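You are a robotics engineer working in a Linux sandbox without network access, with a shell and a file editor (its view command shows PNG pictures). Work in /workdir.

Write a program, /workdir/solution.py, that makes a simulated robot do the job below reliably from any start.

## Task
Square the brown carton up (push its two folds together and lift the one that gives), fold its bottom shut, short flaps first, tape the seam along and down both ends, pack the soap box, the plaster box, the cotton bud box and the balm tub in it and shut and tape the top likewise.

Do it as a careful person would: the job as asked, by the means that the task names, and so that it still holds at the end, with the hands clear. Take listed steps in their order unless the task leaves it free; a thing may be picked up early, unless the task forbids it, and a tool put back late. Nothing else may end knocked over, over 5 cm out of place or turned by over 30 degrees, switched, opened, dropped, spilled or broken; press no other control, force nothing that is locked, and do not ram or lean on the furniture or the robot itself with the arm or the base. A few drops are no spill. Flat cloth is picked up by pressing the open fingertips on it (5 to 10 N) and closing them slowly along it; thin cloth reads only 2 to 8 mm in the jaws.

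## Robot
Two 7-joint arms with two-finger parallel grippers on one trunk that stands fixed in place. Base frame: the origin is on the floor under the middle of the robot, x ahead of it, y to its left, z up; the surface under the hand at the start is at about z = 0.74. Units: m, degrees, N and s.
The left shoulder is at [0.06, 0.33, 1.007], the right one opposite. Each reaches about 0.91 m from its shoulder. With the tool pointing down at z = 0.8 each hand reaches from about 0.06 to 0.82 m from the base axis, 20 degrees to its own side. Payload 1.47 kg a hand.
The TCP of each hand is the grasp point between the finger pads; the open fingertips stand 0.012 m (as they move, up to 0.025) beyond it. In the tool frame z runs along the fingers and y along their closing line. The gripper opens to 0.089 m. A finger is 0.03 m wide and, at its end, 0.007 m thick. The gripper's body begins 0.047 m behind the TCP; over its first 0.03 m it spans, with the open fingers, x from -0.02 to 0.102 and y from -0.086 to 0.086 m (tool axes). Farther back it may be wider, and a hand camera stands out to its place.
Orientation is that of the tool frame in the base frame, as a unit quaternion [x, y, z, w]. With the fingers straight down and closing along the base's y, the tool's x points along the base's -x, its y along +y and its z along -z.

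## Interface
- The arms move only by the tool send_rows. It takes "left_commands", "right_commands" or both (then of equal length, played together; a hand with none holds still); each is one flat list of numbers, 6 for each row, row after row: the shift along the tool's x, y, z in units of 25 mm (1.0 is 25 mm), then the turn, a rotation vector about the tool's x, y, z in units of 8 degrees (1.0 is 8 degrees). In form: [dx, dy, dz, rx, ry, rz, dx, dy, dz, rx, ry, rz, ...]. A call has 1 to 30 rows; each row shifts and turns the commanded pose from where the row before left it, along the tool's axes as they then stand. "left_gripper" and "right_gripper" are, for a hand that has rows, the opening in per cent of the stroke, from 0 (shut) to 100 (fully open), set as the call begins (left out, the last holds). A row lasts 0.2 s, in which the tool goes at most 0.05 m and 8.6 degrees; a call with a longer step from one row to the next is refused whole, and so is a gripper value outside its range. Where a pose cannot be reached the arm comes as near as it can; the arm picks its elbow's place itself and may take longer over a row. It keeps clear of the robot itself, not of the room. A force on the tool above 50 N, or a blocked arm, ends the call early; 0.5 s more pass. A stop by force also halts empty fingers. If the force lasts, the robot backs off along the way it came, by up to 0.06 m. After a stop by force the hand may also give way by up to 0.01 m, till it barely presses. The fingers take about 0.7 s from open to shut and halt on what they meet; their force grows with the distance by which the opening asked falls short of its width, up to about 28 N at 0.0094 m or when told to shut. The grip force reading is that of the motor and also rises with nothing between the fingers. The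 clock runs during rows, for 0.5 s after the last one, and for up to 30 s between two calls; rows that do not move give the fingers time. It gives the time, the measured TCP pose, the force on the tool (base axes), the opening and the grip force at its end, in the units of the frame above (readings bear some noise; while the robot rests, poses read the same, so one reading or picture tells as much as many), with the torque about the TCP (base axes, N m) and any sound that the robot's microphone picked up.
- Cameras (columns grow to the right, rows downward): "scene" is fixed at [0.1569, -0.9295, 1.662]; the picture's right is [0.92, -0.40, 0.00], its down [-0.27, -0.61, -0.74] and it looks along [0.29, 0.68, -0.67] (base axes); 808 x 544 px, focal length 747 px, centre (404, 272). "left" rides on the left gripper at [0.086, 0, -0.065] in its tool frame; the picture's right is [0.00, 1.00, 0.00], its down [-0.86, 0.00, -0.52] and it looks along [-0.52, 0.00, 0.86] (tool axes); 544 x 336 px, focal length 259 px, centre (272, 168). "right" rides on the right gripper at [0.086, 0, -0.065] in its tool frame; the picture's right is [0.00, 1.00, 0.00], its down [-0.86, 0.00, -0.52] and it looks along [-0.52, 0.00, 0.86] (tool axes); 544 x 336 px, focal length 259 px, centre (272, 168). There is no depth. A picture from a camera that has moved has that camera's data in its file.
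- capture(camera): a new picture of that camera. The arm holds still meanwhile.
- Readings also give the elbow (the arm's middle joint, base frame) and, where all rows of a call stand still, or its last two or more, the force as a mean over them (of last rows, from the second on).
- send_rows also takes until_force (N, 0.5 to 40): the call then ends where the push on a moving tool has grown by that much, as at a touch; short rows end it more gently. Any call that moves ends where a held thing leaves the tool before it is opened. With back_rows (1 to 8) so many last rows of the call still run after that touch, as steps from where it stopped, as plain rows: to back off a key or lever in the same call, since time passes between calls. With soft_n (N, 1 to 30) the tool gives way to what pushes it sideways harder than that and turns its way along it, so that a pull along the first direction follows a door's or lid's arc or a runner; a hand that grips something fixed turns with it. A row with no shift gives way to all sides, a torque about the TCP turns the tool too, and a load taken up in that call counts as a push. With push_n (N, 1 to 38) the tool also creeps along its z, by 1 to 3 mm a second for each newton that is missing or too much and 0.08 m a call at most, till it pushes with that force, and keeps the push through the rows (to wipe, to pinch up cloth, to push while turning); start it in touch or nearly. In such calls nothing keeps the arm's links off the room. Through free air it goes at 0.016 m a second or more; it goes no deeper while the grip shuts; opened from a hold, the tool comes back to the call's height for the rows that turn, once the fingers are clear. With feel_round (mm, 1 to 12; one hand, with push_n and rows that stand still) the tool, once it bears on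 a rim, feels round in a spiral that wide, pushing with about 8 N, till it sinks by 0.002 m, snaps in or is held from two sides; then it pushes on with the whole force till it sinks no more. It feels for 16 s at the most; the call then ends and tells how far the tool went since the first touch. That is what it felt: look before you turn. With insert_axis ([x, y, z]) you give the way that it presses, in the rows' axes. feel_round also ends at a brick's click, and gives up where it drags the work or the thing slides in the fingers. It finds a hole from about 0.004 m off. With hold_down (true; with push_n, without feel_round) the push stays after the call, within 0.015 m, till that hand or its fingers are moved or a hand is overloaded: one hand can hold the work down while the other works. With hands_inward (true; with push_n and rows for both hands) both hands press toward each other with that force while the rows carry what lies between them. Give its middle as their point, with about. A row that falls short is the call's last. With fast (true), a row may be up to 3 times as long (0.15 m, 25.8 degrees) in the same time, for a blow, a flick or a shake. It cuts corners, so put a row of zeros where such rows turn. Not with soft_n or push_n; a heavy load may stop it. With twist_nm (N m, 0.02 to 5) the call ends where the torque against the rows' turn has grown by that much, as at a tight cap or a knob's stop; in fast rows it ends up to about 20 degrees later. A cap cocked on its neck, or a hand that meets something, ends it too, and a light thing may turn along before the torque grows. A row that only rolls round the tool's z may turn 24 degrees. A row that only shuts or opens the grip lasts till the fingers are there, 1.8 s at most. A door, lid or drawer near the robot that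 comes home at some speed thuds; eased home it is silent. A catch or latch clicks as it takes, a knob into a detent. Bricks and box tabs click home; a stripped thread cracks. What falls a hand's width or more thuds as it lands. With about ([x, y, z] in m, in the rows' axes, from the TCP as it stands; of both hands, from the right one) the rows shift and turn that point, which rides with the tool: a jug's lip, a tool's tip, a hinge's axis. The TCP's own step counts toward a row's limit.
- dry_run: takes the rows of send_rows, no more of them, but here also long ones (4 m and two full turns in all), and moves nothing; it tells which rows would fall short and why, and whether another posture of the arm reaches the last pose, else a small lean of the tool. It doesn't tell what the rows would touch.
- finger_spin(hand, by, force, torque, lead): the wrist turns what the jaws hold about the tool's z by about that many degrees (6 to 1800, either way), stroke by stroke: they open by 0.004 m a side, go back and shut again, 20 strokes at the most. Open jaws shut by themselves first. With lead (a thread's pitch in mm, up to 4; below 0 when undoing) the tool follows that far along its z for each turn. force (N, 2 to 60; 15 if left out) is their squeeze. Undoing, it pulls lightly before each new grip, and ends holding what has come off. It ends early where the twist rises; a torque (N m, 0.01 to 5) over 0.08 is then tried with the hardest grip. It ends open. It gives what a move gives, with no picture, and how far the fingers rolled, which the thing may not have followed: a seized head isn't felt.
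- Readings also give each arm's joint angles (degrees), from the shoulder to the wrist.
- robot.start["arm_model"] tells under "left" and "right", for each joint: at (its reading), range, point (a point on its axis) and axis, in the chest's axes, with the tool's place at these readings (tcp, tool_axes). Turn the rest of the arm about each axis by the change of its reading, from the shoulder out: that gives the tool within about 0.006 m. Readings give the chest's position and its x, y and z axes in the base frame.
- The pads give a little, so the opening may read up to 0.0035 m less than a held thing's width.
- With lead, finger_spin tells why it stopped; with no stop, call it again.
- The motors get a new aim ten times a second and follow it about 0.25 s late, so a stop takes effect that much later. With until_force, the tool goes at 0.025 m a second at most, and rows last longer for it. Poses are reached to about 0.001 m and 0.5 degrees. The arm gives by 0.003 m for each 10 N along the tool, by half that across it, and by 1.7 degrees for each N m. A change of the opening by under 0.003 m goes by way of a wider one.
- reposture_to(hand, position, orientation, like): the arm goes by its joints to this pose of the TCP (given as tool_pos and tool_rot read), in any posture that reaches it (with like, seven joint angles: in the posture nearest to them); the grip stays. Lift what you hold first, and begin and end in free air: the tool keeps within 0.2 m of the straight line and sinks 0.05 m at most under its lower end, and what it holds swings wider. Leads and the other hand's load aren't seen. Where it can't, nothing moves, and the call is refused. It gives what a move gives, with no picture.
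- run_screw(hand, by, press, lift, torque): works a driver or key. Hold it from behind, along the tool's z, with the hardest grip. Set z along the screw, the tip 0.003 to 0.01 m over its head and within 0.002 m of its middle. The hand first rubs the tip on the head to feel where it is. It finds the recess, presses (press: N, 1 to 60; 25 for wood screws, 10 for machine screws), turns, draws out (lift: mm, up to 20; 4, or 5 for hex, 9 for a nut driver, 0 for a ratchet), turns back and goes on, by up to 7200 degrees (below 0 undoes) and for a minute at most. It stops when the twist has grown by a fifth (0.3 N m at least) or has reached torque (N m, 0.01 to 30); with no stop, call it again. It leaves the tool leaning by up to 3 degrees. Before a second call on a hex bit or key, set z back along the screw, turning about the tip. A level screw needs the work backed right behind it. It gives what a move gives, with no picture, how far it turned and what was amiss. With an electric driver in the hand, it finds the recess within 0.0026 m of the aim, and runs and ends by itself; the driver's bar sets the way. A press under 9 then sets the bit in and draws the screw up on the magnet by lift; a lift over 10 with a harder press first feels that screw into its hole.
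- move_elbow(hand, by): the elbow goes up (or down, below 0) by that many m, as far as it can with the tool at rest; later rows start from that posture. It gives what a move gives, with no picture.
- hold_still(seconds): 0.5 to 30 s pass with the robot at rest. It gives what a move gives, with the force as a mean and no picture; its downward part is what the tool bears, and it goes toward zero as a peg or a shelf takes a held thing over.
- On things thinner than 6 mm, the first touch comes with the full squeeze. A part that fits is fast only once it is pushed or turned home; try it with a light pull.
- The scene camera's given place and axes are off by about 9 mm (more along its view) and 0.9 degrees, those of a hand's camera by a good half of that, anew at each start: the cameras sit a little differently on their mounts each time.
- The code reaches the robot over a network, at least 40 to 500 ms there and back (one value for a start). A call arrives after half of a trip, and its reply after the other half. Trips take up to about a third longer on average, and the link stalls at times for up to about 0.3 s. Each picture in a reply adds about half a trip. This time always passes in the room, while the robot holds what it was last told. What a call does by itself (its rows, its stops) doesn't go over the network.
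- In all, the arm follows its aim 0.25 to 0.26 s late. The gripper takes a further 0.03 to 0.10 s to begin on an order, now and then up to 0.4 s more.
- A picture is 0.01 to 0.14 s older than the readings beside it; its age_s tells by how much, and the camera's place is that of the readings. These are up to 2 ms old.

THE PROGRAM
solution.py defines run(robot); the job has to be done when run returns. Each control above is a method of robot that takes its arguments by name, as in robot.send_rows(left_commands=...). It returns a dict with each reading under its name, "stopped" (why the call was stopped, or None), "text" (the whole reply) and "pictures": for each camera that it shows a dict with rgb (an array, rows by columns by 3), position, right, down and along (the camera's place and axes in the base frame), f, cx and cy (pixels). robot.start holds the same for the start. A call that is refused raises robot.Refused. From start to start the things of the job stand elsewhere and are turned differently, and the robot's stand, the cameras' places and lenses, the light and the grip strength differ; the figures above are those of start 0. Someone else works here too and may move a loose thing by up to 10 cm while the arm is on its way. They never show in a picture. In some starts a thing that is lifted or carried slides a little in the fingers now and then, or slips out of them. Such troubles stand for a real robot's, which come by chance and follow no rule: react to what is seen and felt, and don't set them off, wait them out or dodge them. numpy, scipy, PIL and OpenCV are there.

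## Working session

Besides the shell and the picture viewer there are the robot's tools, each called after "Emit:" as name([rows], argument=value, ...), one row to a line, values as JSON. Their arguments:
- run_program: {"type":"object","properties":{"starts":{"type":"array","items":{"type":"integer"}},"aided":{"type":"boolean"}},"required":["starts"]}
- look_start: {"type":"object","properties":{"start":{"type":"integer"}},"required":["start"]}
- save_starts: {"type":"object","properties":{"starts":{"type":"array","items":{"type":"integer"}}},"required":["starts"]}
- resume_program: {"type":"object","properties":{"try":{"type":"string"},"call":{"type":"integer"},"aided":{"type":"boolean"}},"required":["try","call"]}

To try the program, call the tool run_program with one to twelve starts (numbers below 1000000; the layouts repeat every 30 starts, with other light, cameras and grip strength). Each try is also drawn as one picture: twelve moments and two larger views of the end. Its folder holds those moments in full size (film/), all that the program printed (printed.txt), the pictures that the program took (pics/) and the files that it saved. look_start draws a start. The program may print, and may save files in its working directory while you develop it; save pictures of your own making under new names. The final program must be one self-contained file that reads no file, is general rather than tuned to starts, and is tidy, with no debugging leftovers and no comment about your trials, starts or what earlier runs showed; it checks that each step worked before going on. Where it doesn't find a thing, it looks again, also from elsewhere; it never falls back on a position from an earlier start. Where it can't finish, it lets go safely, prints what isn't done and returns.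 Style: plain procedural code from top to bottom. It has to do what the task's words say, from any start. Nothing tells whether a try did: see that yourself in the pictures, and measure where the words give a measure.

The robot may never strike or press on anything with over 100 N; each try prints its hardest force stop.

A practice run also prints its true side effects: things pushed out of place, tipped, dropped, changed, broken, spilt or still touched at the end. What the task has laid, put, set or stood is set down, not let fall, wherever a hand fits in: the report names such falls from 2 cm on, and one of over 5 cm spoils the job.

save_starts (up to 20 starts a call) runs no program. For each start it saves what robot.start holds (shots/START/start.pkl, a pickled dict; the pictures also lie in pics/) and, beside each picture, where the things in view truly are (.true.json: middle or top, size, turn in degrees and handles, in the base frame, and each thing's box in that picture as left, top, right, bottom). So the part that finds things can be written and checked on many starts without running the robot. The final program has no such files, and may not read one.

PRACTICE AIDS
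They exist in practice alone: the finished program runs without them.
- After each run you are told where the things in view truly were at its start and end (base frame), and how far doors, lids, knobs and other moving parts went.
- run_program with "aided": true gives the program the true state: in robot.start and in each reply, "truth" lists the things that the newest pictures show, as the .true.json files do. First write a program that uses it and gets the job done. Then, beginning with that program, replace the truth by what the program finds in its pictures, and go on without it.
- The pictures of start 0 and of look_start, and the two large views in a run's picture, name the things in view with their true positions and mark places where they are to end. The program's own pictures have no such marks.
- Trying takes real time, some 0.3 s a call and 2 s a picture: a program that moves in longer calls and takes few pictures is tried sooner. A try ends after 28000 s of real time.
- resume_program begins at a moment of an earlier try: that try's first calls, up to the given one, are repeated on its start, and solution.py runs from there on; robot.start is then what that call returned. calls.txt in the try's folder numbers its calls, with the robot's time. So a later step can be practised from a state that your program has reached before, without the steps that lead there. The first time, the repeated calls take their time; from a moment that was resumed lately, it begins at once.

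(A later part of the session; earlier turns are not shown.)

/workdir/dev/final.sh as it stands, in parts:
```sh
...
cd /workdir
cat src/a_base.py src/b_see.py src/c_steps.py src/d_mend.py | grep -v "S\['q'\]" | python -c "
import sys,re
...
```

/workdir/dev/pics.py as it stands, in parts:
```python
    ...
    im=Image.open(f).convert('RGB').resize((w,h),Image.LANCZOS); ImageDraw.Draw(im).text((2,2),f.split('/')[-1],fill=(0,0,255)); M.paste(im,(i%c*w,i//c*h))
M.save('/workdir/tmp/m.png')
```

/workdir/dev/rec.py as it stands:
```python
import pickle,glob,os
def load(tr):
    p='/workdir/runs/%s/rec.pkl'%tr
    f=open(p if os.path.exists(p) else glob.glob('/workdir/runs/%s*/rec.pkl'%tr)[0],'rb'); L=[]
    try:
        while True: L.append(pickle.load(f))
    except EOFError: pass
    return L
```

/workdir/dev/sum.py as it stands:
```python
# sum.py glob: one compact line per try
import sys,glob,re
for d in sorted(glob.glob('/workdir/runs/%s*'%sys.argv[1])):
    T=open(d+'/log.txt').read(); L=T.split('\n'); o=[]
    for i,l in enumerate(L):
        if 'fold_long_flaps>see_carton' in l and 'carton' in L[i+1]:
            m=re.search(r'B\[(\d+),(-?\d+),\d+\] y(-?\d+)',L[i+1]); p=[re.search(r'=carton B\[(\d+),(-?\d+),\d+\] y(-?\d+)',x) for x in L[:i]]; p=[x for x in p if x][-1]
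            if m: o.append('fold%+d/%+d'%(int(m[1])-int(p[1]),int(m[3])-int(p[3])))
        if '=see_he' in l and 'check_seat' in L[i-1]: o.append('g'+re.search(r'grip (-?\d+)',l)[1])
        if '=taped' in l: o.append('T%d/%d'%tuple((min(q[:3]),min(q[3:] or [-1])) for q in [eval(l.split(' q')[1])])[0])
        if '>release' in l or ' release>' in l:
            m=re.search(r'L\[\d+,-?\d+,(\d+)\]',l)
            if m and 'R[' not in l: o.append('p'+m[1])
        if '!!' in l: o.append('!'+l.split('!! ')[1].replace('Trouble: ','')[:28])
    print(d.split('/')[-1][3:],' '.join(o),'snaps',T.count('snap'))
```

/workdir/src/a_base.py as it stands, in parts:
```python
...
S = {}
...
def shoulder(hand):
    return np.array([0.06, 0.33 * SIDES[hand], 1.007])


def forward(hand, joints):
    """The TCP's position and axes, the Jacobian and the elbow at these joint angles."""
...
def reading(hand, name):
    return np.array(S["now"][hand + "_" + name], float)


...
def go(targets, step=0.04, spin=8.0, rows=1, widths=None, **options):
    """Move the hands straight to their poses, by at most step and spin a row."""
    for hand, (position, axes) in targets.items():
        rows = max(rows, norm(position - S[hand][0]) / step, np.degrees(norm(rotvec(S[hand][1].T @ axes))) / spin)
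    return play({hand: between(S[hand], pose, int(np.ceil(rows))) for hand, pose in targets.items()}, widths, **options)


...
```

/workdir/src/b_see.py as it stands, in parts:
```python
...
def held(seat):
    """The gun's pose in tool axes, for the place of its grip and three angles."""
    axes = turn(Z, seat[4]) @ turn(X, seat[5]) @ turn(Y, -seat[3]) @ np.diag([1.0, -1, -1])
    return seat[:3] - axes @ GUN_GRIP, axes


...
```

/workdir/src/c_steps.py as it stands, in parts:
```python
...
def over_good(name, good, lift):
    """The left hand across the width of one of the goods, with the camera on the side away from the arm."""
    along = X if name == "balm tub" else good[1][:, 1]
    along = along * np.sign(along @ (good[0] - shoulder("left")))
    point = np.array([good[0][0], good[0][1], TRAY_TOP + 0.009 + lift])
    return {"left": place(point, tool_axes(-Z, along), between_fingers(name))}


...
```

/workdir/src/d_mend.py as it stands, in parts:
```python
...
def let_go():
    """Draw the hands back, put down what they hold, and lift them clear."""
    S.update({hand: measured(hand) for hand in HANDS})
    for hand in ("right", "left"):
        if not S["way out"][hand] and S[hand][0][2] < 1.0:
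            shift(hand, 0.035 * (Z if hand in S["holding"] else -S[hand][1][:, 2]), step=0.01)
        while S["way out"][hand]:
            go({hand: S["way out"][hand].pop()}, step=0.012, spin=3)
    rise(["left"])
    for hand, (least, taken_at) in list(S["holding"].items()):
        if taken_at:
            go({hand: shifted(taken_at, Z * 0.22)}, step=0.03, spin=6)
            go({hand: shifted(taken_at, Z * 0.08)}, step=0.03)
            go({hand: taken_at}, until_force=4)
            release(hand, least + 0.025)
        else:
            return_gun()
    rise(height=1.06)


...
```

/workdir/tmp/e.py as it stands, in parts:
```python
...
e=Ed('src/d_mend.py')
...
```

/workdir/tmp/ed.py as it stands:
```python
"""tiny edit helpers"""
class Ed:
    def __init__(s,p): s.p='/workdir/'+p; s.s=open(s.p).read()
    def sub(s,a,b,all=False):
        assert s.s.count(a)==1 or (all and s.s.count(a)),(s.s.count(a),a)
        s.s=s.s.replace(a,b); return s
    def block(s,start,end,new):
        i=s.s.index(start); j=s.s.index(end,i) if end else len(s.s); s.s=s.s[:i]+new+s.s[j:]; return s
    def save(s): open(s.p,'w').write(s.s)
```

```bash
cd /workdir; cp -r src old/src_068; python - <<'E'
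import sys; sys.path.insert(0,'/workdir/tmp')
from ed import Ed
Ed('src/c_steps.py').sub('''    """The left hand across the width of one of the goods, with the camera on the side away from the arm."""
    along = X if name == "balm tub" else good[1][:, 1]
    along = along * np.sign(along @ (good[0] - shoulder("left")))
''','''    """The left hand across the width of one of the goods, with the camera away from the arm and without a half turn of the wrist."""
    along = X if name == "balm tub" else good[1][:, 1]
    along = along * np.sign(along @ (good[0] - shoulder("left") + 0.4 * S["left"][1][:, 0]))
''').save()
Ed('src/d_mend.py').sub('''    for hand in ("right", "left"):
        if not S["way out"][hand] and S[hand][0][2] < 1.0:
''','''    for hand in ("right", "left"):
        joints = reading(hand, "joint angles")
        if abs(joints[6]) > 172:
            # A wrist at the end of its roll keeps the arm from following.
            go({hand: (S[hand][0], forward(hand, np.r_[joints[:6], 0.92 * joints[6]])[1])}, spin=3)
        if not S["way out"][hand] and S[hand][0][2] < 1.0:
''').save()
E
python dev/sum.py 068; cat dev/packs.py; grep -h -o "q[-0-9]*,[-0-9,]*" runs/068_*/log.txt | awk -F, 'NF==7{print $7}' | sort -n | sed -n '1p;2p;$p'
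```

```text
_start162 fold+7/-3 g-97 g-98 T32/21 T21/9 p786 p788 p784 p781 fold-2/+0 g-96 g-94 T15/11 T17/10 snaps 5
_start167 fold+9/-5 g-98 g-96 T32/8 T22/9 p786 p785 p786 p783 fold+2/+0 g-97 g-96 T16/8 T8/9 snaps 5
_start170 fold+9/-5 g-96 g-94 T30/10 T15/13 p790 !a thing slipped out of the l p785 !a pose is out of reach !a pose is out of reach !a pose is out of reach !a pose is out of reach !a pose is out of reach !a pose is out of reach !a pose is out of reach !Not done: pack the cotton bu snaps 1
_start172 fold+8/-4 g-98 g-95 T33/8 T16/9 p787 p786 p785 p782 fold+0/+0 g-97 g-95 T15/10 T9/9 snaps 5
_start176 fold+10/-7 g-100 g-99 T27/12 T18/16 p785 p786 p786 p784 fold+0/+1 g-99 g-98 T12/11 T12/10 snaps 3
_start177 fold+3/-4 g-100 g-100 T32/10 T25/9 !a thing slipped out of the l p785 p786 p786 p783 fold+2/+0 g-102 g-101 T15/12 T9/10 snaps 5
# packs.py glob...: where the goods truly sit in the fingers and in the carton
import sys,glob; sys.path.insert(0,'/workdir/dev')
from rec import load
import numpy as np, re
from scipy.spatial.transform import Rotation as R
N=['soap box','plaster box','cotton bud box','balm tub']
for g in sys.argv[1:]:
  for d in sorted(glob.glob('/workdir/runs/%s*'%g)):
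    L=load(d.split('/')[-1]); o=[]; k=-1; held=None; rel=None
    for i,e in enumerate(L[1:]):
        fr=[f[0] for f in e[3]]
        if 'pack' not in fr or isinstance(e[2],tuple): continue
        T={t['name']:t for t in e[2].get('truth',[])}
        if e[0]!='capture': last=e[2]
        if 'release' in fr: rel=(last['left_tool_pos'][2],L[i][2]['left_contact_force'] if 'left_contact_force' in L[i][2] else 0)
        if e[0]=='capture' and e[1]['camera']=='left' and 'see_carton' in fr:
            p=np.array(last['left_tool_pos']); A=R.from_quat(last['left_tool_rot']).as_matrix()
            n=min([n for n in N if n in T],key=lambda n:np.linalg.norm(T[n]['centre']-p)); held=(n,(T[n]['centre']-p)@A); box=e[4]['box']
        if e[0]=='capture' and fr[-1]=='pack' and held and held[0] in T and 'brown carton inside top' in T or e[0]=='capture' and fr[-1]=='pack' and held and held[0] in T:
            b=T.get('brown carton inside top') or T.get('brown carton inside'); box=e[4]['box']
            if b: mid=np.array(b.get('centre') or b['top']); y=np.radians(b['yaw']+90); v=np.array([np.cos(y),np.sin(y),0]); u=np.cross([0,0,1],v)
            else: mid,u,v=box['mid'],box['u'],box['v']
            t=T[held[0]]; a=np.array(t['centre'])-mid
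            o.append('%s h%+d/%d r%d u%d v%d y%d t%d'%(held[0][:2],held[1][0]*1e3,held[1][2]*1e3,rel[0]*1e3,abs(a@u)*1e3,a@v*1e3,0 if 'tub' in held[0] else (t['yaw']-np.degrees(np.arctan2(v[1],v[0]))+90)%180-90,t['tilt']))
    print(d.split('start')[-1],' | '.join(o))
-133
-132
122
```

```bash
cd /workdir; cat src/b_see.py; cat dev/mk.sh dev/final.sh
```

```text
# ---------------------------------------------------------------- shapes
# A shape is a list of convex parts, each an array of its corners.

def slab(origin, *edges):
    return origin + np.array(list(product((0, 1), repeat=3))) @ np.array(edges)


def drum(middle, radius, half):
    ring = middle + radius * np.column_stack([cos(np.arange(0, 360, 15)), sin(np.arange(0, 360, 15)), np.zeros(24)])
    return np.vstack([ring - Z * half, ring + Z * half])


def carton_shape(box):
    """The four walls, then the bottom's and the top's flaps, each in the order left, right, front, back."""
    u, angle = box["u"], box["angle"]
    roll = turn(u, STANCES[box["stance"]])
    up, back = roll @ box["v"], roll @ Z
    across, left = sin(angle) * back - cos(angle) * u, sin(angle) * u + cos(angle) * back
    walls = [(0.11 * u, 0.075 * across, left, 0.047), (-0.11 * u, 0.075 * across, -left, 0.047),
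             (-0.075 * across, 0.11 * u, -back, 0.051), (0.075 * across, 0.11 * u, back, 0.051)]
    parts = [slab(box["mid"] + at - half - 0.0505 * up, 2 * half, 0.101 * up, 0.003 * out) for at, half, out, _ in walls]
    for end, flaps in ((-up, box["bottom"]), (up, box["top"])):
        for (at, half, out, hinge), fold in zip(walls, flaps):
            half, face = half - 0.004 * unit(half), cos(fold) * out + sin(fold) * end
            corner = box["mid"] + at + hinge * end + 0.0015 * (out - face) - half
            parts.append(slab(corner, 2 * half, FLAP * (cos(fold) * end - sin(fold) * out), 0.003 * face))
    return parts


def gun_shape(gun, names=("handle", "roll", "roller")):
    """The named parts of the tape gun."""
    if "gun parts" not in S:
        handle = [slab([-0.1525, -0.0275, -0.0155] + 0.003 * (1 - e), *np.diag([0.129, 0.021, 0.031] - 0.006 * (1 - e))) for e in np.eye(3)]
        S["gun parts"] = {"handle": np.vstack(handle), "roll": drum(GUN_HUB, 0.054, 0.025), "roller": drum(ROLLER, ROLLER_R, 0.028)}
    return [gun[0] + S["gun parts"][name] @ gun[1].T for name in names]


def good_shape(name, good):
    size = np.array(GOODS[name])
    part = drum(np.zeros(3), size[0] / 2, size[2] / 2) if name == "balm tub" else slab(-size / 2, *np.diag(size))
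    return [good[0] + part @ good[1].T]


def nudge_pose(pose, by):
    return pose[0] + by[:3], Rotation.from_rotvec(np.radians(by[3:])).as_matrix() @ pose[1]


def upper_end(box):
    return "top" if box["stance"] == "upright" else "bottom"


def nudge_box(box, by):
    """The carton shifted and turned on the table, with its walls and upper flaps bent a little."""
    u, angle, end = turn(Z, by[2]) @ box["u"], box["angle"] + by[3] * sin(box["angle"]), upper_end(box)
    height = 0.004 + 0.075 * sin(angle) if box["stance"] == "lying" else MIDDLE[box["stance"]]
    mid = np.array([box["mid"][0] + by[0], box["mid"][1] + by[1], TABLE + height])
    return {**box, "mid": mid, "u": u, "v": np.cross(u, Z), "angle": angle, end: box[end] + by[4:8]}


# ---------------------------------------------------------------- pictures

def photo(hand):
    """A view from a hand's camera: its place, and its colours against the white of the table."""
    picture = S["robot"].capture(camera=hand)["pictures"][hand]
    light = np.log(cv2.GaussianBlur(picture["rgb"].astype(np.float32), (0, 0), 0.7) + 4)
    tint, bright = light[..., ::2] - light[..., 1:2], light.mean(2)
    tint -= S["white"].setdefault(hand, np.median(tint[bright > np.percentile(bright, 60)], 0))
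    shade = np.percentile(bright, 90) - bright
    return {"hand": hand, "position": np.array(picture["position"]), "axes": np.column_stack([picture["right"], picture["down"], picture["along"]]),
            "f": picture["f"], "centre": np.array([picture["cx"], picture["cy"]]) - 0.5, "tint": tint,
            "hue": np.degrees(np.arctan2(tint[..., 1], tint[..., 0])), "saturation": np.linalg.norm(tint, axis=2),
            "shade": shade, "black": (shade > 0.95) & (np.linalg.norm(tint, axis=2) < 0.2)}


def coloured(view, name):
    hue, tolerance, least = COLOURS[name]
    return (np.abs((view["hue"] - hue + 180) % 360 - 180) < tolerance) & (view["saturation"] > least)


def evidence(own, unknown=False):
    """For each pixel: 1 where it has the thing's colour, -1 where it has not, 0 where something may hide the thing."""
    return np.where(own, 1, np.where(unknown, 0, -1)).astype(np.float32)


def camera(view):
    """A view's true place and axes, with the error of the camera's mount taken out."""
    offset, axes = nudge_pose((0, np.eye(3)), S["mount"][view["hand"]])
    return view["position"] + view["axes"] @ offset, view["axes"] @ axes


def project(view, points):
    position, axes = camera(view)
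    local = (points - position) @ axes
    return view["centre"] + view["f"] * local[:, :2] / np.maximum(local[:, 2:], 0.02)


def blobs(view, mask, height):
    """Where the largest patches of a mask lie in the room, if they are at this height."""
    position, axes = camera(view)
    _, _, stats, middles = cv2.connectedComponentsWithStats(mask.astype(np.uint8))
    rays = [axes @ [*(middles[k] - view["centre"]) / view["f"], 1] for k in 1 + np.argsort(-stats[1:, 4])[:4] if stats[k, 4] > 25]
    return [position + ray * (height - position[2]) / ray[2] for ray in rays if ray[2] < -0.2]


def silhouette(view, parts):
    mask = np.zeros(view["hue"].shape, np.uint8)
    for pixels in np.split(project(view, np.vstack(parts)), np.cumsum([len(part) for part in parts[:-1]])):
        cv2.fillConvexPoly(mask, cv2.convexHull(np.int32(16 * pixels)), 1, shift=4)
    return mask > 0


def outline(view, parts):
    """Points on a shape's outline in a view, as weights of the shape's corners, and the outline's normals there."""
    corners = np.vstack(parts)
    pixels, firsts = project(view, corners), np.cumsum([0] + [len(part) for part in parts])
    hulls = [a + cv2.convexHull(np.float32(pixels[a:b]), returnPoints=False)[:, 0] for a, b in zip(firsts, firsts[1:])]
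    a, b = np.concatenate(hulls), np.concatenate([np.roll(hull, -1) for hull in hulls])
    length = np.linalg.norm(pixels[b] - pixels[a], axis=1) + 1e-9
    normals = (pixels[b] - pixels[a])[:, ::-1] * [1, -1] / length[:, None]
    counts = np.minimum(np.ceil(length / 5), 120).astype(int)
    edge = np.repeat(np.arange(len(a)), counts)
    share = np.concatenate([(np.arange(count) + 0.5) / count for count in counts])[:, None]
    weights = np.eye(len(corners))[a[edge]] * (1 - share) + np.eye(len(corners))[b[edge]] * share
    at = project(view, weights @ corners)
    keep = (length[edge] > 1.5) & np.all((at > 3) & (at < 2 * view["centre"] - 3), 1)
    for step in (0.3, 3.0):
        beyond = (at + step * normals[edge]) @ normals.T - (pixels[a] * normals).sum(1)
        keep &= np.maximum.reduceat(beyond, np.cumsum([0] + [len(hull) for hull in hulls[:-1]]), axis=1).min(1) > 0
    return weights[keep], normals[edge][keep]


def edges(field, at, normals, reach):
    """How far along each normal the thing's colour ends (NaN: nowhere near), and whether the place is in plain sight."""
    steps = np.arange(-reach - 3, reach + 4)
    grid = np.float32(at[:, None] + steps[:, None] * normals[:, None])
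    windows = np.lib.stride_tricks.sliding_window_view(cv2.remap(field, grid[..., 0], grid[..., 1], cv2.INTER_LINEAR), 7, 1)
    inside, outside = windows[..., :3].mean(2), windows[..., 4:].mean(2)
    score = np.where((inside > 0.6) & (outside < -0.6), inside - outside - 0.5 * np.abs(steps[3:-3]) / reach, 0)
    best, rows = score.argmax(1), np.arange(len(at))
    offsets = np.where(score[rows, best] > 0, steps[3:-3][best] + windows[rows, best, 1:6].sum(1) / 2, np.nan)
    return offsets, (windows[:, reach] != 0).all(1)


def fit(sights, nudge, guess, spread):
    """Nudge a guess, by about the spread, till its outlines lie on the edges that the pictures show.

    A sight is a view, the evidence in it and a function that gives the shape for a guess.
    Returns the fitted guess and its merit: the points of the outline that agree, times their share of those in plain sight."""
    spread, moved = np.array(spread, float), np.zeros(len(spread))

    def misses(moved):
        state = nudge(guess, moved * spread)
        return np.concatenate([((project(view, weights @ np.vstack(shape(state))) - target) * normals).sum(1)
                               for view, shape, weights, normals, target in marks] + [np.zeros(0)])

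    for reach in (24, 14, 8, 5, 4, 4):
        marks, plain, state = [], 0, nudge(guess, moved * spread)
        for view, field, shape in sights:
            weights, normals = outline(view, shape(state))
            if len(weights):
                at = project(view, weights @ np.vstack(shape(state)))
                offsets, visible = edges(field, at, normals, reach)
                found = np.isfinite(offsets)
                marks.append((view, shape, weights[found], normals[found], (at + offsets[:, None] * normals)[found]))
                plain += (found | visible).sum()
        miss, step = misses(moved), np.zeros(len(spread))
        slopes = np.column_stack([misses(moved + 0.01 * d) - miss for d in np.eye(len(spread))]) / 0.01
        for _ in range(6):
            weighted = slopes.T / (reach ** 2 + 9 * (miss + slopes @ step) ** 2)
            step = -np.linalg.solve(weighted @ slopes + np.eye(len(spread)), weighted @ miss + moved)
        moved += step
    agree = int((np.abs(misses(moved)) < 2).sum())
    return nudge(guess, moved * spread), agree ** 2 / max(plain, 1)


def locate(sights, nudge, guesses, spread, least):
    """Fit the first guess, which is favoured, and those that cover most of the thing's colour. Returns the best fit, or None where it does not convince."""
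    if not guesses:
        return None
    ranked = sorted(guesses[1:], key=lambda guess: -sum(field[silhouette(view, shape(guess))].sum() for view, field, shape in sights))
    fits = [fit(sights, nudge, guess, spread) for guess in guesses[:1] + ranked[:8]]
    best = np.argmax([merit * (1.08 if k == 0 else 1) for k, (_, merit) in enumerate(fits)])
    found, merit = fit(sights, nudge, fits[best][0], spread)
    S['q']=round(merit)
    return found if merit >= least else None


# ---------------------------------------------------------------- finding things

def carton_sights(views):
    return [(view, evidence(coloured(view, "card"), np.any([view["black"]] + [coloured(view, name) for name in GOODS], 0)), carton_shape)
            for view in views]


def carton_in(views, boxes, least, reach=0.12):
    """The carton as one of the boxes, shifted by up to the reach."""
    steps = np.arange(-reach, reach + 0.001, 0.03)
    guesses = [nudge_box(box, np.r_[x, y, yaw, np.zeros(5)]) for box, x, y, yaw in product(boxes, steps, steps, (-25, 0, 25))]
    return locate(carton_sights(views), nudge_box, boxes + guesses, [0.02, 0.02, 10, 5, 4, 4, 4, 4], least * len(views))


def see_carton(hands, others=()):
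    """Look at the carton. The others are further ways that it may be by now."""
    views = [photo(hand) for hand in hands]
    box = carton_in(views, [S["box"]] + [nudge_box({**S["box"], **other}, np.zeros(8)) for other in others], 27)
    if box is None:
        raise Trouble("the carton is not where it should be")
    S["box"], S["views"] = box, views
    return box


def calibrate(views, box):
    """Fit the carton and the mounts of both cameras together. Returns the carton, or None where the views disagree."""
    def nudge(guess, by):
        S["mount"] = {"left": by[8:14], "right": by[14:]}
        return nudge_box(guess, by)

    for _ in range(2):
        box, merit = fit(carton_sights(views), nudge, box, [0.02, 0.02, 10, 5, 4, 4, 4, 4] + 2 * (3 * [0.005] + 3 * [0.6]))
    S['q']=round(merit)
    return box if merit > 60 * len(views) else None


def taped(view, box):
    """Whether the tape's track differs from the card beside it, down the end wall that faces the camera and along the near half of the seam."""
    end = SIDES[view["hand"]] * box["u"]
    spots = [(HALF_L * end - Z * depth, 0.055) for depth in (0.012, 0.022, 0.032)] + [(s * end, 0.035) for s in (0.1, 0.075, 0.05, 0.025)]
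    across = np.outer([-0.013, -0.007, 0.007, 0.013, -0.046, -0.038, 0.038, 0.046], box["v"])
    # Where the tape mirrors a lamp, it differs in shade instead of in tint.
    tint = cv2.blur(np.dstack([view["tint"], 0.25 * view["shade"]]), (3, 3))
    S['q']=[]
    for spot, least in spots:
        pixels = np.float32(project(view, box["mid"] + Z * HALF_H + spot + across))
        tints = cv2.remap(tint, pixels[:, :1], pixels[:, 1:], cv2.INTER_LINEAR, borderMode=cv2.BORDER_REPLICATE)[:, 0]
        S['q'].append(round(100*norm(tints[:4].mean(0) - tints[4:].mean(0))))
        if norm(tints[:4].mean(0) - tints[4:].mean(0)) < least:
            return False
    return True


def resting(view, mask, shape, anchor, tilts, floor):
    """Poses of a thing at each tilt and any heading, with its lowest point on the floor and its anchor on a patch of the mask."""
    poses = []
    for axes in tilts:
        height = floor - np.vstack(shape((0, axes)))[:, 2].min() + axes[2] @ anchor
        for spot, yaw in product(blobs(view, mask, height), range(0, 360, 20)):
            poses.append((spot - turn(Z, yaw) @ axes @ anchor, turn(Z, yaw) @ axes))
    return poses


def leeway(views):
    """How far a fit may move a thing. Only several views tell its height and tilt."""
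    return [0.02, 0.02, 0.0025, 1.2, 1.2, 15] if len(views) == 1 else [0.02, 0.02, 0.015, 15, 15, 15]


def gun_in(views, guesses):
    """The tape gun near one of the guesses."""
    sights = []
    for view in views:
        red, card, carton = coloured(view, "red"), coloured(view, "card"), silhouette(view, carton_shape(S["box"]))
        sights += [(view, evidence(red, view["black"]), lambda gun: gun_shape(gun, ["handle"])),
                   (view, evidence(red | card & ~carton, view["black"] | card), gun_shape)]
    gun = locate(sights, nudge_pose, guesses, leeway(views), 35 * len(views))
    if gun and len(views) > 1:
        # Rolled over about the line from its handle to its hub, the gun has nearly the same outline.
        axes = gun[1] @ turn(GUN_HUB - GUN_GRIP, 180)
        gun = locate(sights, nudge_pose, [gun, (gun[0] + (gun[1] - axes) @ GUN_HUB, axes)], leeway(views), 35 * len(views))
    return gun


def gun_guesses(view, tilts, floor=TABLE):
    return resting(view, coloured(view, "red"), gun_shape, GUN_GRIP, tilts, floor)


def held(seat):
    """The gun's pose in tool axes, for the place of its grip and three angles."""
    axes = turn(Z, seat[4]) @ turn(X, seat[5]) @ turn(Y, -seat[3]) @ np.diag([1.0, -1, -1])
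    return seat[:3] - axes @ GUN_GRIP, axes


def see_held_gun():
    """Find how the gun sits in the right hand's fingers. Returns whether it was seen."""
    view, hand = photo("right"), measured("right")
    red, tape, black = coloured(view, "red"), coloured(view, "tape"), view["black"]

    def sight(field, *names):
        return view, field, lambda seat: gun_shape((hand[0] + hand[1] @ held(seat)[0], hand[1] @ held(seat)[1]), names)

    # The roll's face mirrors the room at this angle, so its rim is told by its shade and not by its colour.
    sights = [sight(evidence(red, black), "handle"), sight(evidence(tape, black | red), "roll"), sight(evidence(black, tape | red), "roller"),
              sight(evidence(tape | red | (view["shade"] > 0.45)), "handle", "roll")]
    guesses = [np.array([x, 0, z, tilt, 0, 0]) for x, z, tilt in product((-0.018, -0.008, 0.002), (0.015, 0.03, 0.045), range(72, 115, 4))]
    seat = locate(sights, np.add, guesses, [0.008, 0.001, 0.008, 5, 1, 0.7], 25)
    if seat is not None:
        S["held"] = held(seat)
    return seat is not None


def good_evidence(view, name):
    mask = cv2.morphologyEx(coloured(view, name).astype(np.uint8), cv2.MORPH_CLOSE, np.ones((3, 3)))
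    for contour in cv2.findContours(mask, cv2.RETR_EXTERNAL, cv2.CHAIN_APPROX_SIMPLE)[0]:
        cv2.fillConvexPoly(mask, cv2.convexHull(contour), 1)
    fingers = view["black"] & (np.arange(len(mask)) > 190)[:, None]
    return evidence((mask > 0) & ~fingers, fingers)


def good_in(views, name, floor=TRAY_TOP, tilts=(np.eye(3), turn(Y, 90), turn(X, 90))):
    """One of the goods, resting at about the floor's height with one of the tilts."""
    sights = [(view, good_evidence(view, name), lambda good: good_shape(name, good)) for view in views]
    guesses = resting(views[0], sights[0][1] > 0, sights[0][2], np.zeros(3), tilts, floor)
    return locate(sights, nudge_pose, [good for good in guesses if good[1][1].sum() > 0], leeway(views), 14 * len(views))


#!/bin/bash
# mk.sh truth|see [try N]
cd /workdir
{ cat src/a_base.py; [ $1 = truth ] && cat src/b_truth.py || cat src/b_see.py; cat src/c_steps.py src/d_mend.py; [ $1 = see ] && sed -n '/^def true_box/,/^def see_carton/p' src/b_truth.py | head -n -1
if [ -n "$2" ]; then echo "_SRC='$(ls -d /workdir/runs/$2*)/rec.pkl'; _N=$3"; else echo "_SRC=None; _N=0"; fi; echo "_DROP=${DROP:-None}; _STOP=${STOP:-None}"; cat dev/proxy2.py; } > solution.py; python -m py_compile solution.py
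#!/bin/bash
cd /workdir
cat src/a_base.py src/b_see.py src/c_steps.py src/d_mend.py | grep -v "S\['q'\]" | python -c "
import sys,re
s=sys.stdin.read()
s=re.sub(r'\n+(# -{20,})',r'\n\n\n\1',s)
open('solution.py','w').write(s.rstrip()+'\n')"
python -m py_compile solution.py
python - <<'P'
import ast,re
s=open('/workdir/solution.py').read(); t=ast.parse(s)
names=[n.name for n in t.body if isinstance(n,(ast.FunctionDef,ast.ClassDef))]+[x.id for n in t.body if isinstance(n,ast.Assign) for a in n.targets for x in ast.walk(a) if isinstance(x,ast.Name)]+[a.asname or a.name for n in t.body if isinstance(n,(ast.Import,ast.ImportFrom)) for a in n.names]
print('unused:',[n for n in names if len(re.findall(r'\b'+n+r'\b',s))<2])
for f in t.body:
    if isinstance(f,ast.FunctionDef):
        st={x.id for x in ast.walk(f) if isinstance(x,ast.Name) and isinstance(x.ctx,ast.Store)}|{a.arg for g in ast.walk(f) if isinstance(g,(ast.FunctionDef,ast.Lambda)) for a in g.args.args}; ld={x.id for x in ast.walk(f) if isinstance(x,ast.Name) and isinstance(x.ctx,ast.Load)}
        if st-ld-{'_'}: print(f.name,st-ld-{'_'})
L=s.split('\n'); print(len(L),'lines, longest',max(map(len,L)),'over 140:',sum(len(l)>140 for l in L))
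P
```

```bash
cd /workdir; python - <<'E'
import sys; sys.path.insert(0,'/workdir/tmp')
from ed import Ed
Ed('dev/packs.py').sub("""e[1]['camera']=='left' and 'see_carton' in fr:""","""e[1]['camera']=='left' and 'see_carton' in fr and 'put_in' in fr:""").sub("""if e[0]=='capture' and fr[-1]=='pack' and held and held[0] in T and 'brown carton inside top' in T or e[0]=='capture' and fr[-1]=='pack' and held and held[0] in T:""","""if e[0]=='capture' and e[1]['camera']=='left' and 'see_carton' in fr and 'put_in' not in fr and held and held[0] in T:""").save()
E
python dev/packs.py 068; bash dev/mk.sh see
```

```text
162 so h-8/16 r785 u57 v22 y1 t0 | so h-8/16 r785 u57 v46 y-2 t0 | pl h-11/21 r788 u63 v-23 y0 t0 | co h-10/14 r784 u54 v21 y-4 t0 | co h-10/14 r784 u54 v49 y1 t0 | ba h+0/13 r781 u46 v-23 y0 t0
167 so h-8/16 r785 u59 v21 y2 t0 | so h-8/16 r785 u59 v46 y-4 t0 | pl h-10/18 r784 u62 v-22 y1 t0 | co h-9/15 r786 u55 v23 y-2 t0 | co h-9/15 r786 u55 v49 y1 t0 | ba h+0/13 r783 u47 v-23 y0 t0
170 so h-7/21 r789 u58 v22 y-1 t0 | so h-7/21 r789 u58 v46 y-3 t0 | pl h-8/19 r785 u59 v-24 y-3 t0
172 so h-8/18 r787 u57 v22 y1 t0 | so h-8/18 r787 u57 v48 y-2 t0 | pl h-9/19 r785 u60 v-24 y-2 t0 | co h-8/14 r785 u54 v22 y-2 t0 | co h-8/14 r785 u54 v46 y3 t0 | ba h+0/13 r782 u46 v-23 y0 t0
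176 so h-9/16 r785 u58 v20 y0 t0 | so h-9/16 r785 u59 v47 y-2 t0 | pl h-10/19 r785 u61 v-24 y-1 t0 | co h-9/15 r785 u55 v21 y1 t0 | co h-9/15 r785 u55 v49 y1 t0 | ba h+0/14 r783 u45 v-22 y0 t0
177 so h-6/15 r784 u54 v21 y3 t0 | so h-6/15 r784 u54 v48 y-1 t0 | pl h-9/20 r786 u60 v-24 y-2 t0 | co h-6/14 r785 u52 v23 y1 t0 | co h-6/14 r785 u52 v49 y1 t0 | ba h+1/13 r783 u43 v-23 y0 t0
```

Emit:
run_program(starts=[200,181,182,183,184,185,186,187,188,189,190,191], aided=true)

```text
start 200: the program ran to its end; ended at 1209 s after 530 calls; force stops 0; side effects: none; picture: runs/069_start200/film.png
truly, at the start (base frame, m): brown carton middle [0.571, -0.055, 0.742], turned -90.0 degrees; soap box middle [0.581, 0.265, 0.761], turned 3.0 degrees; brown carton inside top [0.526, -0.055, 0.818], turned -90.0 degrees; plaster box middle [0.671, 0.271, 0.759], turned 3.0 degrees; cotton bud box middle [0.574, 0.387, 0.763], turned 3.0 degrees; balm tub middle [0.664, 0.392, 0.762], turned 3.0 degrees; brown carton back bottom flap middle [0.482, -0.205, 0.751], turned to 0.0 degrees (shut 90.0, open 0.0); brown carton front bottom flap middle [0.482, -0.055, 0.742], turned to 0.0 degrees (shut 90.0, open 0.0); brown carton left bottom flap middle [0.486, -0.02, 0.748], turned to 0.0 degrees (shut 90.0, open 0.0); brown carton back wall middle [0.571, -0.205, 0.751], turned to 178.0 degrees (shut 90.0, open 0.0); brown carton left wall middle [0.571, -0.02, 0.748], turned to 2.0 degrees (shut 90.0, open 0.0); goods board middle [0.622, 0.33, 0.744], turned 3.0 degrees; brown carton left top flap middle [0.656, -0.02, 0.748], turned to 0.0 degrees (shut 90.0, open 0.0); brown carton back top flap middle [0.66, -0.205, 0.751], turned to 0.0 degrees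 (shut 90.0, open 0.0); brown carton front top flap middle [0.66, -0.055, 0.742], turned to 0.0 degrees (shut 90.0, open 0.0)
truly, at the end (base frame, m): brown carton middle [0.564, -0.093, 0.792], turned -94.0 degrees; brown carton right top flap middle [0.482, -0.161, 0.839], turned to 90.0 degrees (shut 90.0, open 0.0); brown carton left top flap middle [0.493, -0.014, 0.839], turned to 90.0 degrees (shut 90.0, open 0.0); brown carton right wall middle [0.479, -0.199, 0.792], turned to 89.5 degrees (shut 90.0, open 0.0); brown carton left wall middle [0.496, 0.024, 0.792], turned to 89.5 degrees (shut 90.0, open 0.0); brown carton back top flap middle [0.449, -0.085, 0.843], turned to 90.3 degrees (shut 90.0, open 0.0); brown carton front top flap middle [0.526, -0.09, 0.843], turned to 90.3 degrees (shut 90.0, open 0.0); red tape gun middle [0.567, -0.473, 0.769], turned 5.0 degrees; brown carton back wall middle [0.411, -0.083, 0.792], turned to 90.5 degrees (shut 90.0, open 0.0); goods board middle [0.622, 0.33, 0.744], turned 3.0 degrees
truly, parts that move: brown carton back bottom flap turns from 90 (shut) to 0 (open) degrees: 0 at the start, 0 to 90.3 on the way, 90 at the end; brown carton front bottom flap turns from 90 (shut) to 0 (open) degrees: 0 at the start, 0 to 90.3 on the way, 90 at the end; brown carton left bottom flap turns from 90 (shut) to 0 (open) degrees: 0 at the start, 0 to 141.8 on the way, 89.7 at the end; brown carton back wall turns from 90 (shut) to 0 (open) degrees: 178 at the start, 45 to 178 on the way, 90.5 at the end; brown carton left wall turns from 90 (shut) to 0 (open) degrees: 2 at the start, 2 to 135 on the way, 89.5 at the end; brown carton left top flap turns from 90 (shut) to 0 (open) degrees: 0 at the start, 0 to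 137 on the way, 90 at the end; brown carton back top flap turns from 90 (shut) to 0 (open) degrees: 0 at the start, -3.5 to 90.3 on the way, 90.3 at the end; brown carton front top flap turns from 90 (shut) to 0 (open) degrees: 0 at the start, -1.6 to 90.3 on the way, 90.3 at the end
#390 Trouble: a short flap does not stay down
calls 530

start 181: the program ran to its end; ended at 1081 s after 498 calls; force stops 0; side effects: none; picture: runs/069_start181/film.png
truly, at the start (base frame, m): soap box middle [0.554, 0.271, 0.761], turned 85.0 degrees; brown carton inside top [0.326, -0.055, 0.818], turned -90.0 degrees; plaster box middle [0.563, 0.361, 0.759], turned 85.0 degrees; cotton bud box middle [0.433, 0.283, 0.763], turned 85.0 degrees; balm tub middle [0.442, 0.373, 0.762], turned 85.0 degrees; brown carton front top flap middle [0.46, -0.055, 0.742], turned to 0.0 degrees (shut 90.0, open 0.0); brown carton left top flap middle [0.456, -0.02, 0.748], turned to 0.0 degrees (shut 90.0, open 0.0); brown carton back top flap middle [0.46, -0.205, 0.751], turned to 0.0 degrees (shut 90.0, open 0.0); brown carton left wall middle [0.371, -0.02, 0.748], turned to 2.0 degrees (shut 90.0, open 0.0); brown carton back wall middle [0.371, -0.205, 0.751], turned to 178.0 degrees (shut 90.0, open 0.0); brown carton right top flap middle [0.456, -0.24, 0.744], turned to -0.0 degrees (shut 90.0, open 0.0); brown carton right wall middle [0.371, -0.24, 0.744], turned to 2.0 degrees (shut 90.0, open 0.0); leaflet middle [0.705, -0.127, 0.873], turned -95.0 degrees; brown carton left bottom flap middle [0.286, -0.02, 0.748], turned to 0.0 degrees (shut 90.0, open 0.0); brown carton front bottom flap middle [0.282, -0.055, 0.742], turned to 0.0 degrees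 (shut 90.0, open 0.0); brown carton back bottom flap middle [0.282, -0.205, 0.751], turned to 0.0 degrees (shut 90.0, open 0.0)
truly, at the end (base frame, m): brown carton middle [0.484, -0.091, 0.792], turned -92.0 degrees; brown carton left top flap middle [0.41, -0.015, 0.839], turned to 90.0 degrees (shut 90.0, open 0.0); brown carton right top flap middle [0.405, -0.162, 0.839], turned to 90.0 degrees (shut 90.0, open 0.0); brown carton left wall middle [0.411, 0.023, 0.792], turned to 89.7 degrees (shut 90.0, open 0.0); brown carton right wall middle [0.403, -0.2, 0.792], turned to 89.7 degrees (shut 90.0, open 0.0); brown carton front top flap middle [0.446, -0.089, 0.843], turned to 90.3 degrees (shut 90.0, open 0.0); brown carton back top flap middle [0.369, -0.087, 0.843], turned to 90.3 degrees (shut 90.0, open 0.0); red tape gun middle [0.486, -0.46, 0.769], turned -13.0 degrees; brown carton back wall middle [0.33, -0.086, 0.792], turned to 90.3 degrees (shut 90.0, open 0.0); goods board middle [0.497, 0.322, 0.744], turned 84.0 degrees; brown carton back bottom flap middle [0.369, -0.087, 0.742], turned to 90.0 degrees (shut 90.0, open 0.0); leaflet middle [0.705, -0.127, 0.873], turned -95.0 degrees
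truly, parts that move: brown carton front top flap turns from 90 (shut) to 0 (open) degrees: 0 at the start, -2.7 to 90.3 on the way, 90.3 at the end; brown carton left top flap turns from 90 (shut) to 0 (open) degrees: 0 at the start, -0.1 to 137.1 on the way, 90 at the end; brown carton back top flap turns from 90 (shut) to 0 (open) degrees: 0 at the start, -3.7 to 90.3 on the way, 90.3 at the end; brown carton left wall turns from 90 (shut) to 0 (open) degrees: 2 at the start, 2 to 135 on the way, 89.7 at the end; brown carton back wall turns from 90 (shut) to 0 (open) degrees: 178 at the start, 45 to 178 on the way, 90.3 at the end; brown carton right top flap turns from 90 (shut) to 0 (open) degrees: -0 at the start, -0 to 137.8 on the way, 90 at the end; brown carton right wall turns from 90 (shut) to 0 (open) degrees: 2 at the start, 2 to 135 on the way, 89.7 at the end; brown carton left bottom flap turns from 90 (shut) to 0 (open) degrees: 0 at the start, 0 to 142.2 on the way, 89.7 at the end
calls 498

start 182: the program ran to its end; ended at 1283 s after 620 calls; force stops 0; side effects: none; picture: runs/069_start182/film.png
truly, at the start (base frame, m): brown carton middle [0.421, -0.055, 0.742], turned -90.0 degrees; soap box middle [0.441, 0.28, 0.761], turned 59.0 degrees; brown carton inside top [0.376, -0.055, 0.818], turned -90.0 degrees; plaster box middle [0.488, 0.357, 0.759], turned 59.0 degrees; cotton bud box middle [0.337, 0.344, 0.763], turned 59.0 degrees; balm tub middle [0.383, 0.421, 0.762], turned 59.0 degrees; brown carton left wall middle [0.421, -0.02, 0.748], turned to 2.0 degrees (shut 90.0, open 0.0); brown carton left top flap middle [0.506, -0.02, 0.748], turned to 0.0 degrees (shut 90.0, open 0.0); brown carton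 front top flap middle [0.51, -0.055, 0.742], turned to 0.0 degrees (shut 90.0, open 0.0); brown carton left bottom flap middle [0.336, -0.02, 0.748], turned to 0.0 degrees (shut 90.0, open 0.0); brown carton front bottom flap middle [0.332, -0.055, 0.742], turned to 0.0 degrees (shut 90.0, open 0.0); brown carton back wall middle [0.421, -0.205, 0.751], turned to 178.0 degrees (shut 90.0, open 0.0); brown carton back top flap middle [0.51, -0.205, 0.751], turned to 0.0 degrees (shut 90.0, open 0.0); brown carton back bottom flap middle [0.332, -0.205, 0.751], turned to 0.0 degrees (shut 90.0, open 0.0); brown carton right wall middle [0.421, -0.24, 0.744], turned to 2.0 degrees (shut 90.0, open 0.0); brown carton right top flap middle [0.506, -0.24, 0.744], turned to -0.0 degrees (shut 90.0, open 0.0)
truly, at the end (base frame, m): brown carton middle [0.486, -0.083, 0.792], turned -90.0 degrees; brown carton right top flap middle [0.41, -0.157, 0.839], turned to 90.0 degrees (shut 90.0, open 0.0); brown carton left top flap middle [0.409, -0.01, 0.839], turned to 90.0 degrees (shut 90.0, open 0.0); brown carton right wall middle [0.41, -0.195, 0.792], turned to 89.8 degrees (shut 90.0, open 0.0); brown carton left wall middle [0.409, 0.028, 0.792], turned to 89.8 degrees (shut 90.0, open 0.0); brown carton back top flap middle [0.371, -0.084, 0.843], turned to 90.3 degrees (shut 90.0, open 0.0); brown carton front top flap middle [0.448, -0.083, 0.843], turned to 90.3 degrees (shut 90.0, open 0.0); red tape gun middle [0.483, -0.463, 0.769], turned 2.0 degrees; brown carton back wall middle [0.333, -0.084, 0.792], turned to 90.2 degrees (shut 90.0, open 0.0); goods board middle [0.411, 0.351, 0.744], turned 59.0 degrees; leaflet middle [0.795, -0.18, 0.873], turned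 -93.0 degrees
truly, parts that move: brown carton left wall turns from 90 (shut) to 0 (open) degrees: 2 at the start, 2 to 135 on the way, 89.8 at the end; brown carton left top flap turns from 90 (shut) to 0 (open) degrees: 0 at the start, 0 to 138.6 on the way, 90 at the end; brown carton front top flap turns from 90 (shut) to 0 (open) degrees: 0 at the start, -2.2 to 90.3 on the way, 90.3 at the end; brown carton left bottom flap turns from 90 (shut) to 0 (open) degrees: 0 at the start, 0 to 142 on the way, 89.7 at the end; brown carton front bottom flap turns from 90 (shut) to 0 (open) degrees: 0 at the start, 0 to 90.3 on the way, 90 at the end; brown carton back wall turns from 90 (shut) to 0 (open) degrees: 178 at the start, 45 to 178 on the way, 90.2 at the end; brown carton back top flap turns from 90 (shut) to 0 (open) degrees: 0 at the start, -4.5 to 90.3 on the way, 90.3 at the end; brown carton back bottom flap turns from 90 (shut) to 0 (open) degrees: 0 at the start, 0 to 90.3 on the way, 90 at the end
#115 Trouble: a thing slipped out of the right hand
calls 620

start 183: the program ran to its end; ended at 1108 s after 563 calls; force stops 0; side effects: none; picture: runs/069_start183/film.png
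truly, at the start (base frame, m): brown carton middle [0.371, -0.055, 0.742], turned -90.0 degrees; soap box middle [0.428, 0.356, 0.761], turned -95.0 degrees; brown carton inside top [0.326, -0.055, 0.818], turned -90.0 degrees; plaster box middle [0.421, 0.266, 0.759], turned -95.0 degrees; cotton bud box middle [0.549, 0.346, 0.763], turned -95.0 degrees; balm tub middle [0.542, 0.257, 0.762], turned -95.0 degrees; brown carton back top flap middle [0.46, -0.205, 0.751], turned to 0.0 degrees (shut 90.0, open 0.0); brown carton front top flap middle [0.46, -0.055, 0.742], turned to 0.0 degrees (shut 90.0, open 0.0); brown carton left top flap middle [0.456, -0.02, 0.748], turned to 0.0 degrees (shut 90.0, open 0.0); brown carton back wall middle [0.371, -0.205, 0.751], turned to 178.0 degrees (shut 90.0, open 0.0); brown carton left wall middle [0.371, -0.02, 0.748], turned to 2.0 degrees (shut 90.0, open 0.0); brown carton back bottom flap middle [0.282, -0.205, 0.751], turned to 0.0 degrees (shut 90.0, open 0.0); brown carton front bottom flap middle [0.282, -0.055, 0.742], turned to 0.0 degrees (shut 90.0, open 0.0); goods board middle [0.486, 0.306, 0.744], turned -95.0 degrees; brown carton left bottom flap middle [0.286, -0.02, 0.748], turned to 0.0 degrees (shut 90.0, open 0.0); leaflet middle [0.736, -0.127, 0.873], turned -97.0 degrees
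truly, at the end (base frame, m): brown carton middle [0.491, -0.098, 0.792], turned -97.0 degrees; brown carton left top flap middle [0.425, -0.016, 0.839], turned to 90.0 degrees (shut 90.0, open 0.0); brown carton right top flap middle [0.406, -0.162, 0.839], turned to 90.0 degrees (shut 90.0, open 0.0); brown carton left wall middle [0.429, 0.022, 0.792], turned to 89.6 degrees (shut 90.0, open 0.0); brown carton right wall middle [0.401, -0.2, 0.792], turned to 89.6 degrees (shut 90.0, open 0.0); brown carton front top flap middle [0.454, -0.093, 0.843], turned to 90.3 degrees (shut 90.0, open 0.0); brown carton back top flap middle [0.377, -0.084, 0.843], turned to 90.3 degrees (shut 90.0, open 0.0); red tape gun middle [0.492, -0.449, 0.769], turned -3.0 degrees; goods board middle [0.486, 0.306, 0.744], turned -95.0 degrees; brown carton back wall middle [0.339, -0.079, 0.792], turned to 90.4 degrees (shut 90.0, open 0.0); leaflet middle [0.736, -0.127, 0.873], turned -97.0 degrees
truly, parts that move: brown carton back top flap turns from 90 (shut) to 0 (open) degrees: 0 at the start, -4.6 to 90.3 on the way, 90.3 at the end; brown carton front top flap turns from 90 (shut) to 0 (open) degrees: 0 at the start, -2.2 to 90.3 on the way, 90.3 at the end; brown carton left top flap turns from 90 (shut) to 0 (open) degrees: 0 at the start, 0 to 137.3 on the way, 90 at the end; brown carton back wall turns from 90 (shut) to 0 (open) degrees: 178 at the start, 45 to 178 on the way, 90.4 at the end; brown carton left wall turns from 90 (shut) to 0 (open) degrees: 2 at the start, 2 to 135 on the way, 89.6 at the end; brown carton back bottom flap turns from 90 (shut) to 0 (open) degrees: 0 at the start, 0 to 90.3 on the way, 90 at the end; brown carton front bottom flap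 turns from 90 (shut) to 0 (open) degrees: 0 at the start, 0 to 90.3 on the way, 90 at the end; brown carton left bottom flap turns from 90 (shut) to 0 (open) degrees: 0 at the start, 0 to 142.6 on the way, 89.7 at the end
#423 Trouble: the long flaps jam on the short ones
calls 563

start 184: the program ran to its end; ended at 1145 s after 509 calls; force stops 0; side effects: none; picture: runs/069_start184/film.png
truly, at the start (base frame, m): brown carton middle [0.571, -0.055, 0.742], turned -90.0 degrees; soap box middle [0.522, 0.261, 0.761], turned -91.0 degrees; brown carton inside top [0.526, -0.055, 0.818], turned -90.0 degrees; plaster box middle [0.52, 0.171, 0.759], turned -91.0 degrees; cotton bud box middle [0.644, 0.259, 0.763], turned -91.0 degrees; balm tub middle [0.642, 0.169, 0.762], turned -91.0 degrees; brown carton back bottom flap middle [0.482, -0.205, 0.751], turned to 0.0 degrees (shut 90.0, open 0.0); brown carton front bottom flap middle [0.482, -0.055, 0.742], turned to 0.0 degrees (shut 90.0, open 0.0); brown carton left bottom flap middle [0.486, -0.02, 0.748], turned to 0.0 degrees (shut 90.0, open 0.0); goods board middle [0.583, 0.215, 0.744], turned -91.0 degrees; brown carton back wall middle [0.571, -0.205, 0.751], turned to 178.0 degrees (shut 90.0, open 0.0); brown carton left wall middle [0.571, -0.02, 0.748], turned to 2.0 degrees (shut 90.0, open 0.0); brown carton back top flap middle [0.66, -0.205, 0.751], turned to 0.0 degrees (shut 90.0, open 0.0); brown carton front top flap middle [0.66, -0.055, 0.742], turned to 0.0 degrees (shut 90.0, open 0.0); brown carton left top flap middle [0.656, -0.02, 0.748], turned to 0.0 degrees (shut 90.0, open 0.0); red tape gun middle [0.621, -0.47, 0.769], turned 13.0 degrees
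truly, at the end (base frame, m): brown carton middle [0.561, -0.088, 0.792], turned -91.0 degrees; brown carton right top flap middle [0.482, -0.16, 0.839], turned to 90.0 degrees (shut 90.0, open 0.0); brown carton left top flap middle [0.486, -0.013, 0.839], turned to 90.0 degrees (shut 90.0, open 0.0); brown carton right wall middle [0.481, -0.199, 0.792], turned to 89.7 degrees (shut 90.0, open 0.0); brown carton left wall middle [0.486, 0.025, 0.792], turned to 89.7 degrees (shut 90.0, open 0.0); goods board middle [0.583, 0.215, 0.744], turned -91.0 degrees; brown carton back top flap middle [0.445, -0.086, 0.843], turned to 90.3 degrees (shut 90.0, open 0.0); brown carton front top flap middle [0.523, -0.087, 0.843], turned to 90.3 degrees (shut 90.0, open 0.0); brown carton back wall middle [0.407, -0.085, 0.792], turned to 90.3 degrees (shut 90.0, open 0.0); red tape gun middle [0.614, -0.472, 0.769], turned 14.0 degrees
truly, parts that move: brown carton back bottom flap turns from 90 (shut) to 0 (open) degrees: 0 at the start, 0 to 90.3 on the way, 90 at the end; brown carton front bottom flap turns from 90 (shut) to 0 (open) degrees: 0 at the start, 0 to 90.3 on the way, 90 at the end; brown carton left bottom flap turns from 90 (shut) to 0 (open) degrees: 0 at the start, 0 to 142.3 on the way, 89.7 at the end; brown carton back wall turns from 90 (shut) to 0 (open) degrees: 178 at the start, 45 to 178 on the way, 90.3 at the end; brown carton left wall turns from 90 (shut) to 0 (open) degrees: 2 at the start, 2 to 135 on the way, 89.7 at the end; brown carton back top flap turns from 90 (shut) to 0 (open) degrees: 0 at the start, -3.6 to 90.3 on the way, 90.3 at the end; brown carton front top flap turns from 90 (shut) to 0 (open) degrees: 0 at the start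, -3.2 to 90.3 on the way, 90.3 at the end; brown carton left top flap turns from 90 (shut) to 0 (open) degrees: 0 at the start, 0 to 137.8 on the way, 90 at the end
calls 509

start 185: the program ran to its end; ended at 995 s after 504 calls; force stops 0; side effects: none; picture: runs/069_start185/film.png
truly, at the start (base frame, m): brown carton middle [0.571, -0.005, 0.742], turned -90.0 degrees; soap box middle [0.524, 0.305, 0.761], turned -90.0 degrees; brown carton inside top [0.526, -0.005, 0.818], turned -90.0 degrees; plaster box middle [0.524, 0.215, 0.759], turned -90.0 degrees; cotton bud box middle [0.646, 0.305, 0.763], turned -90.0 degrees; balm tub middle [0.646, 0.215, 0.762], turned -90.0 degrees; brown carton back bottom flap middle [0.482, -0.155, 0.751], turned to 0.0 degrees (shut 90.0, open 0.0); brown carton right bottom flap middle [0.486, -0.19, 0.744], turned to -0.0 degrees (shut 90.0, open 0.0); brown carton back wall middle [0.571, -0.155, 0.751], turned to 178.0 degrees (shut 90.0, open 0.0); brown carton right wall middle [0.571, -0.19, 0.744], turned to 2.0 degrees (shut 90.0, open 0.0); brown carton front bottom flap middle [0.482, -0.005, 0.742], turned to 0.0 degrees (shut 90.0, open 0.0); brown carton left bottom flap middle [0.486, 0.03, 0.748], turned to 0.0 degrees (shut 90.0, open 0.0); brown carton back top flap middle [0.66, -0.155, 0.751], turned to 0.0 degrees (shut 90.0, open 0.0); brown carton left wall middle [0.571, 0.03, 0.748], turned to 2.0 degrees (shut 90.0, open 0.0); brown carton right top flap middle [0.656, -0.19, 0.744], turned to -0.0 degrees (shut 90.0, open 0.0); goods board middle [0.586, 0.26, 0.744], turned -90.0 degrees
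truly, at the end (base frame, m): brown carton middle [0.57, -0.091, 0.792], turned -91.0 degrees; brown carton right top flap middle [0.492, -0.163, 0.839], turned to 90.0 degrees (shut 90.0, open 0.0); brown carton left top flap middle [0.495, -0.016, 0.839], turned to 90.0 degrees (shut 90.0, open 0.0); brown carton right wall middle [0.492, -0.201, 0.792], turned to 89.6 degrees (shut 90.0, open 0.0); brown carton left wall middle [0.495, 0.022, 0.792], turned to 89.6 degrees (shut 90.0, open 0.0); brown carton back top flap middle [0.455, -0.089, 0.843], turned to 90.3 degrees (shut 90.0, open 0.0); brown carton front top flap middle [0.532, -0.09, 0.843], turned to 90.3 degrees (shut 90.0, open 0.0); goods board middle [0.586, 0.26, 0.744], turned -90.0 degrees; red tape gun middle [0.64, -0.425, 0.769], turned 6.0 degrees; brown carton back wall middle [0.417, -0.089, 0.792], turned to 90.4 degrees (shut 90.0, open 0.0)
truly, parts that move: brown carton back bottom flap turns from 90 (shut) to 0 (open) degrees: 0 at the start, 0 to 90.3 on the way, 90 at the end; brown carton right bottom flap turns from 90 (shut) to 0 (open) degrees: -0 at the start, -0 to 142.7 on the way, 89.7 at the end; brown carton back wall turns from 90 (shut) to 0 (open) degrees: 178 at the start, 45 to 178 on the way, 90.4 at the end; brown carton right wall turns from 90 (shut) to 0 (open) degrees: 2 at the start, 2 to 135 on the way, 89.6 at the end; brown carton front bottom flap turns from 90 (shut) to 0 (open) degrees: 0 at the start, 0 to 90.3 on the way, 90 at the end; brown carton left bottom flap turns from 90 (shut) to 0 (open) degrees: 0 at the start, 0 to 142 on the way, 89.7 at the end; brown carton back top flap turns from 90 (shut) to 0 (open) degrees: 0 at the start,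 -3.2 to 90.3 on the way, 90.3 at the end; brown carton left wall turns from 90 (shut) to 0 (open) degrees: 2 at the start, 2 to 135 on the way, 89.6 at the end
calls 504

start 186: the program ran to its end; ended at 1174 s after 527 calls; force stops 0; side effects: none; picture: runs/069_start186/film.png
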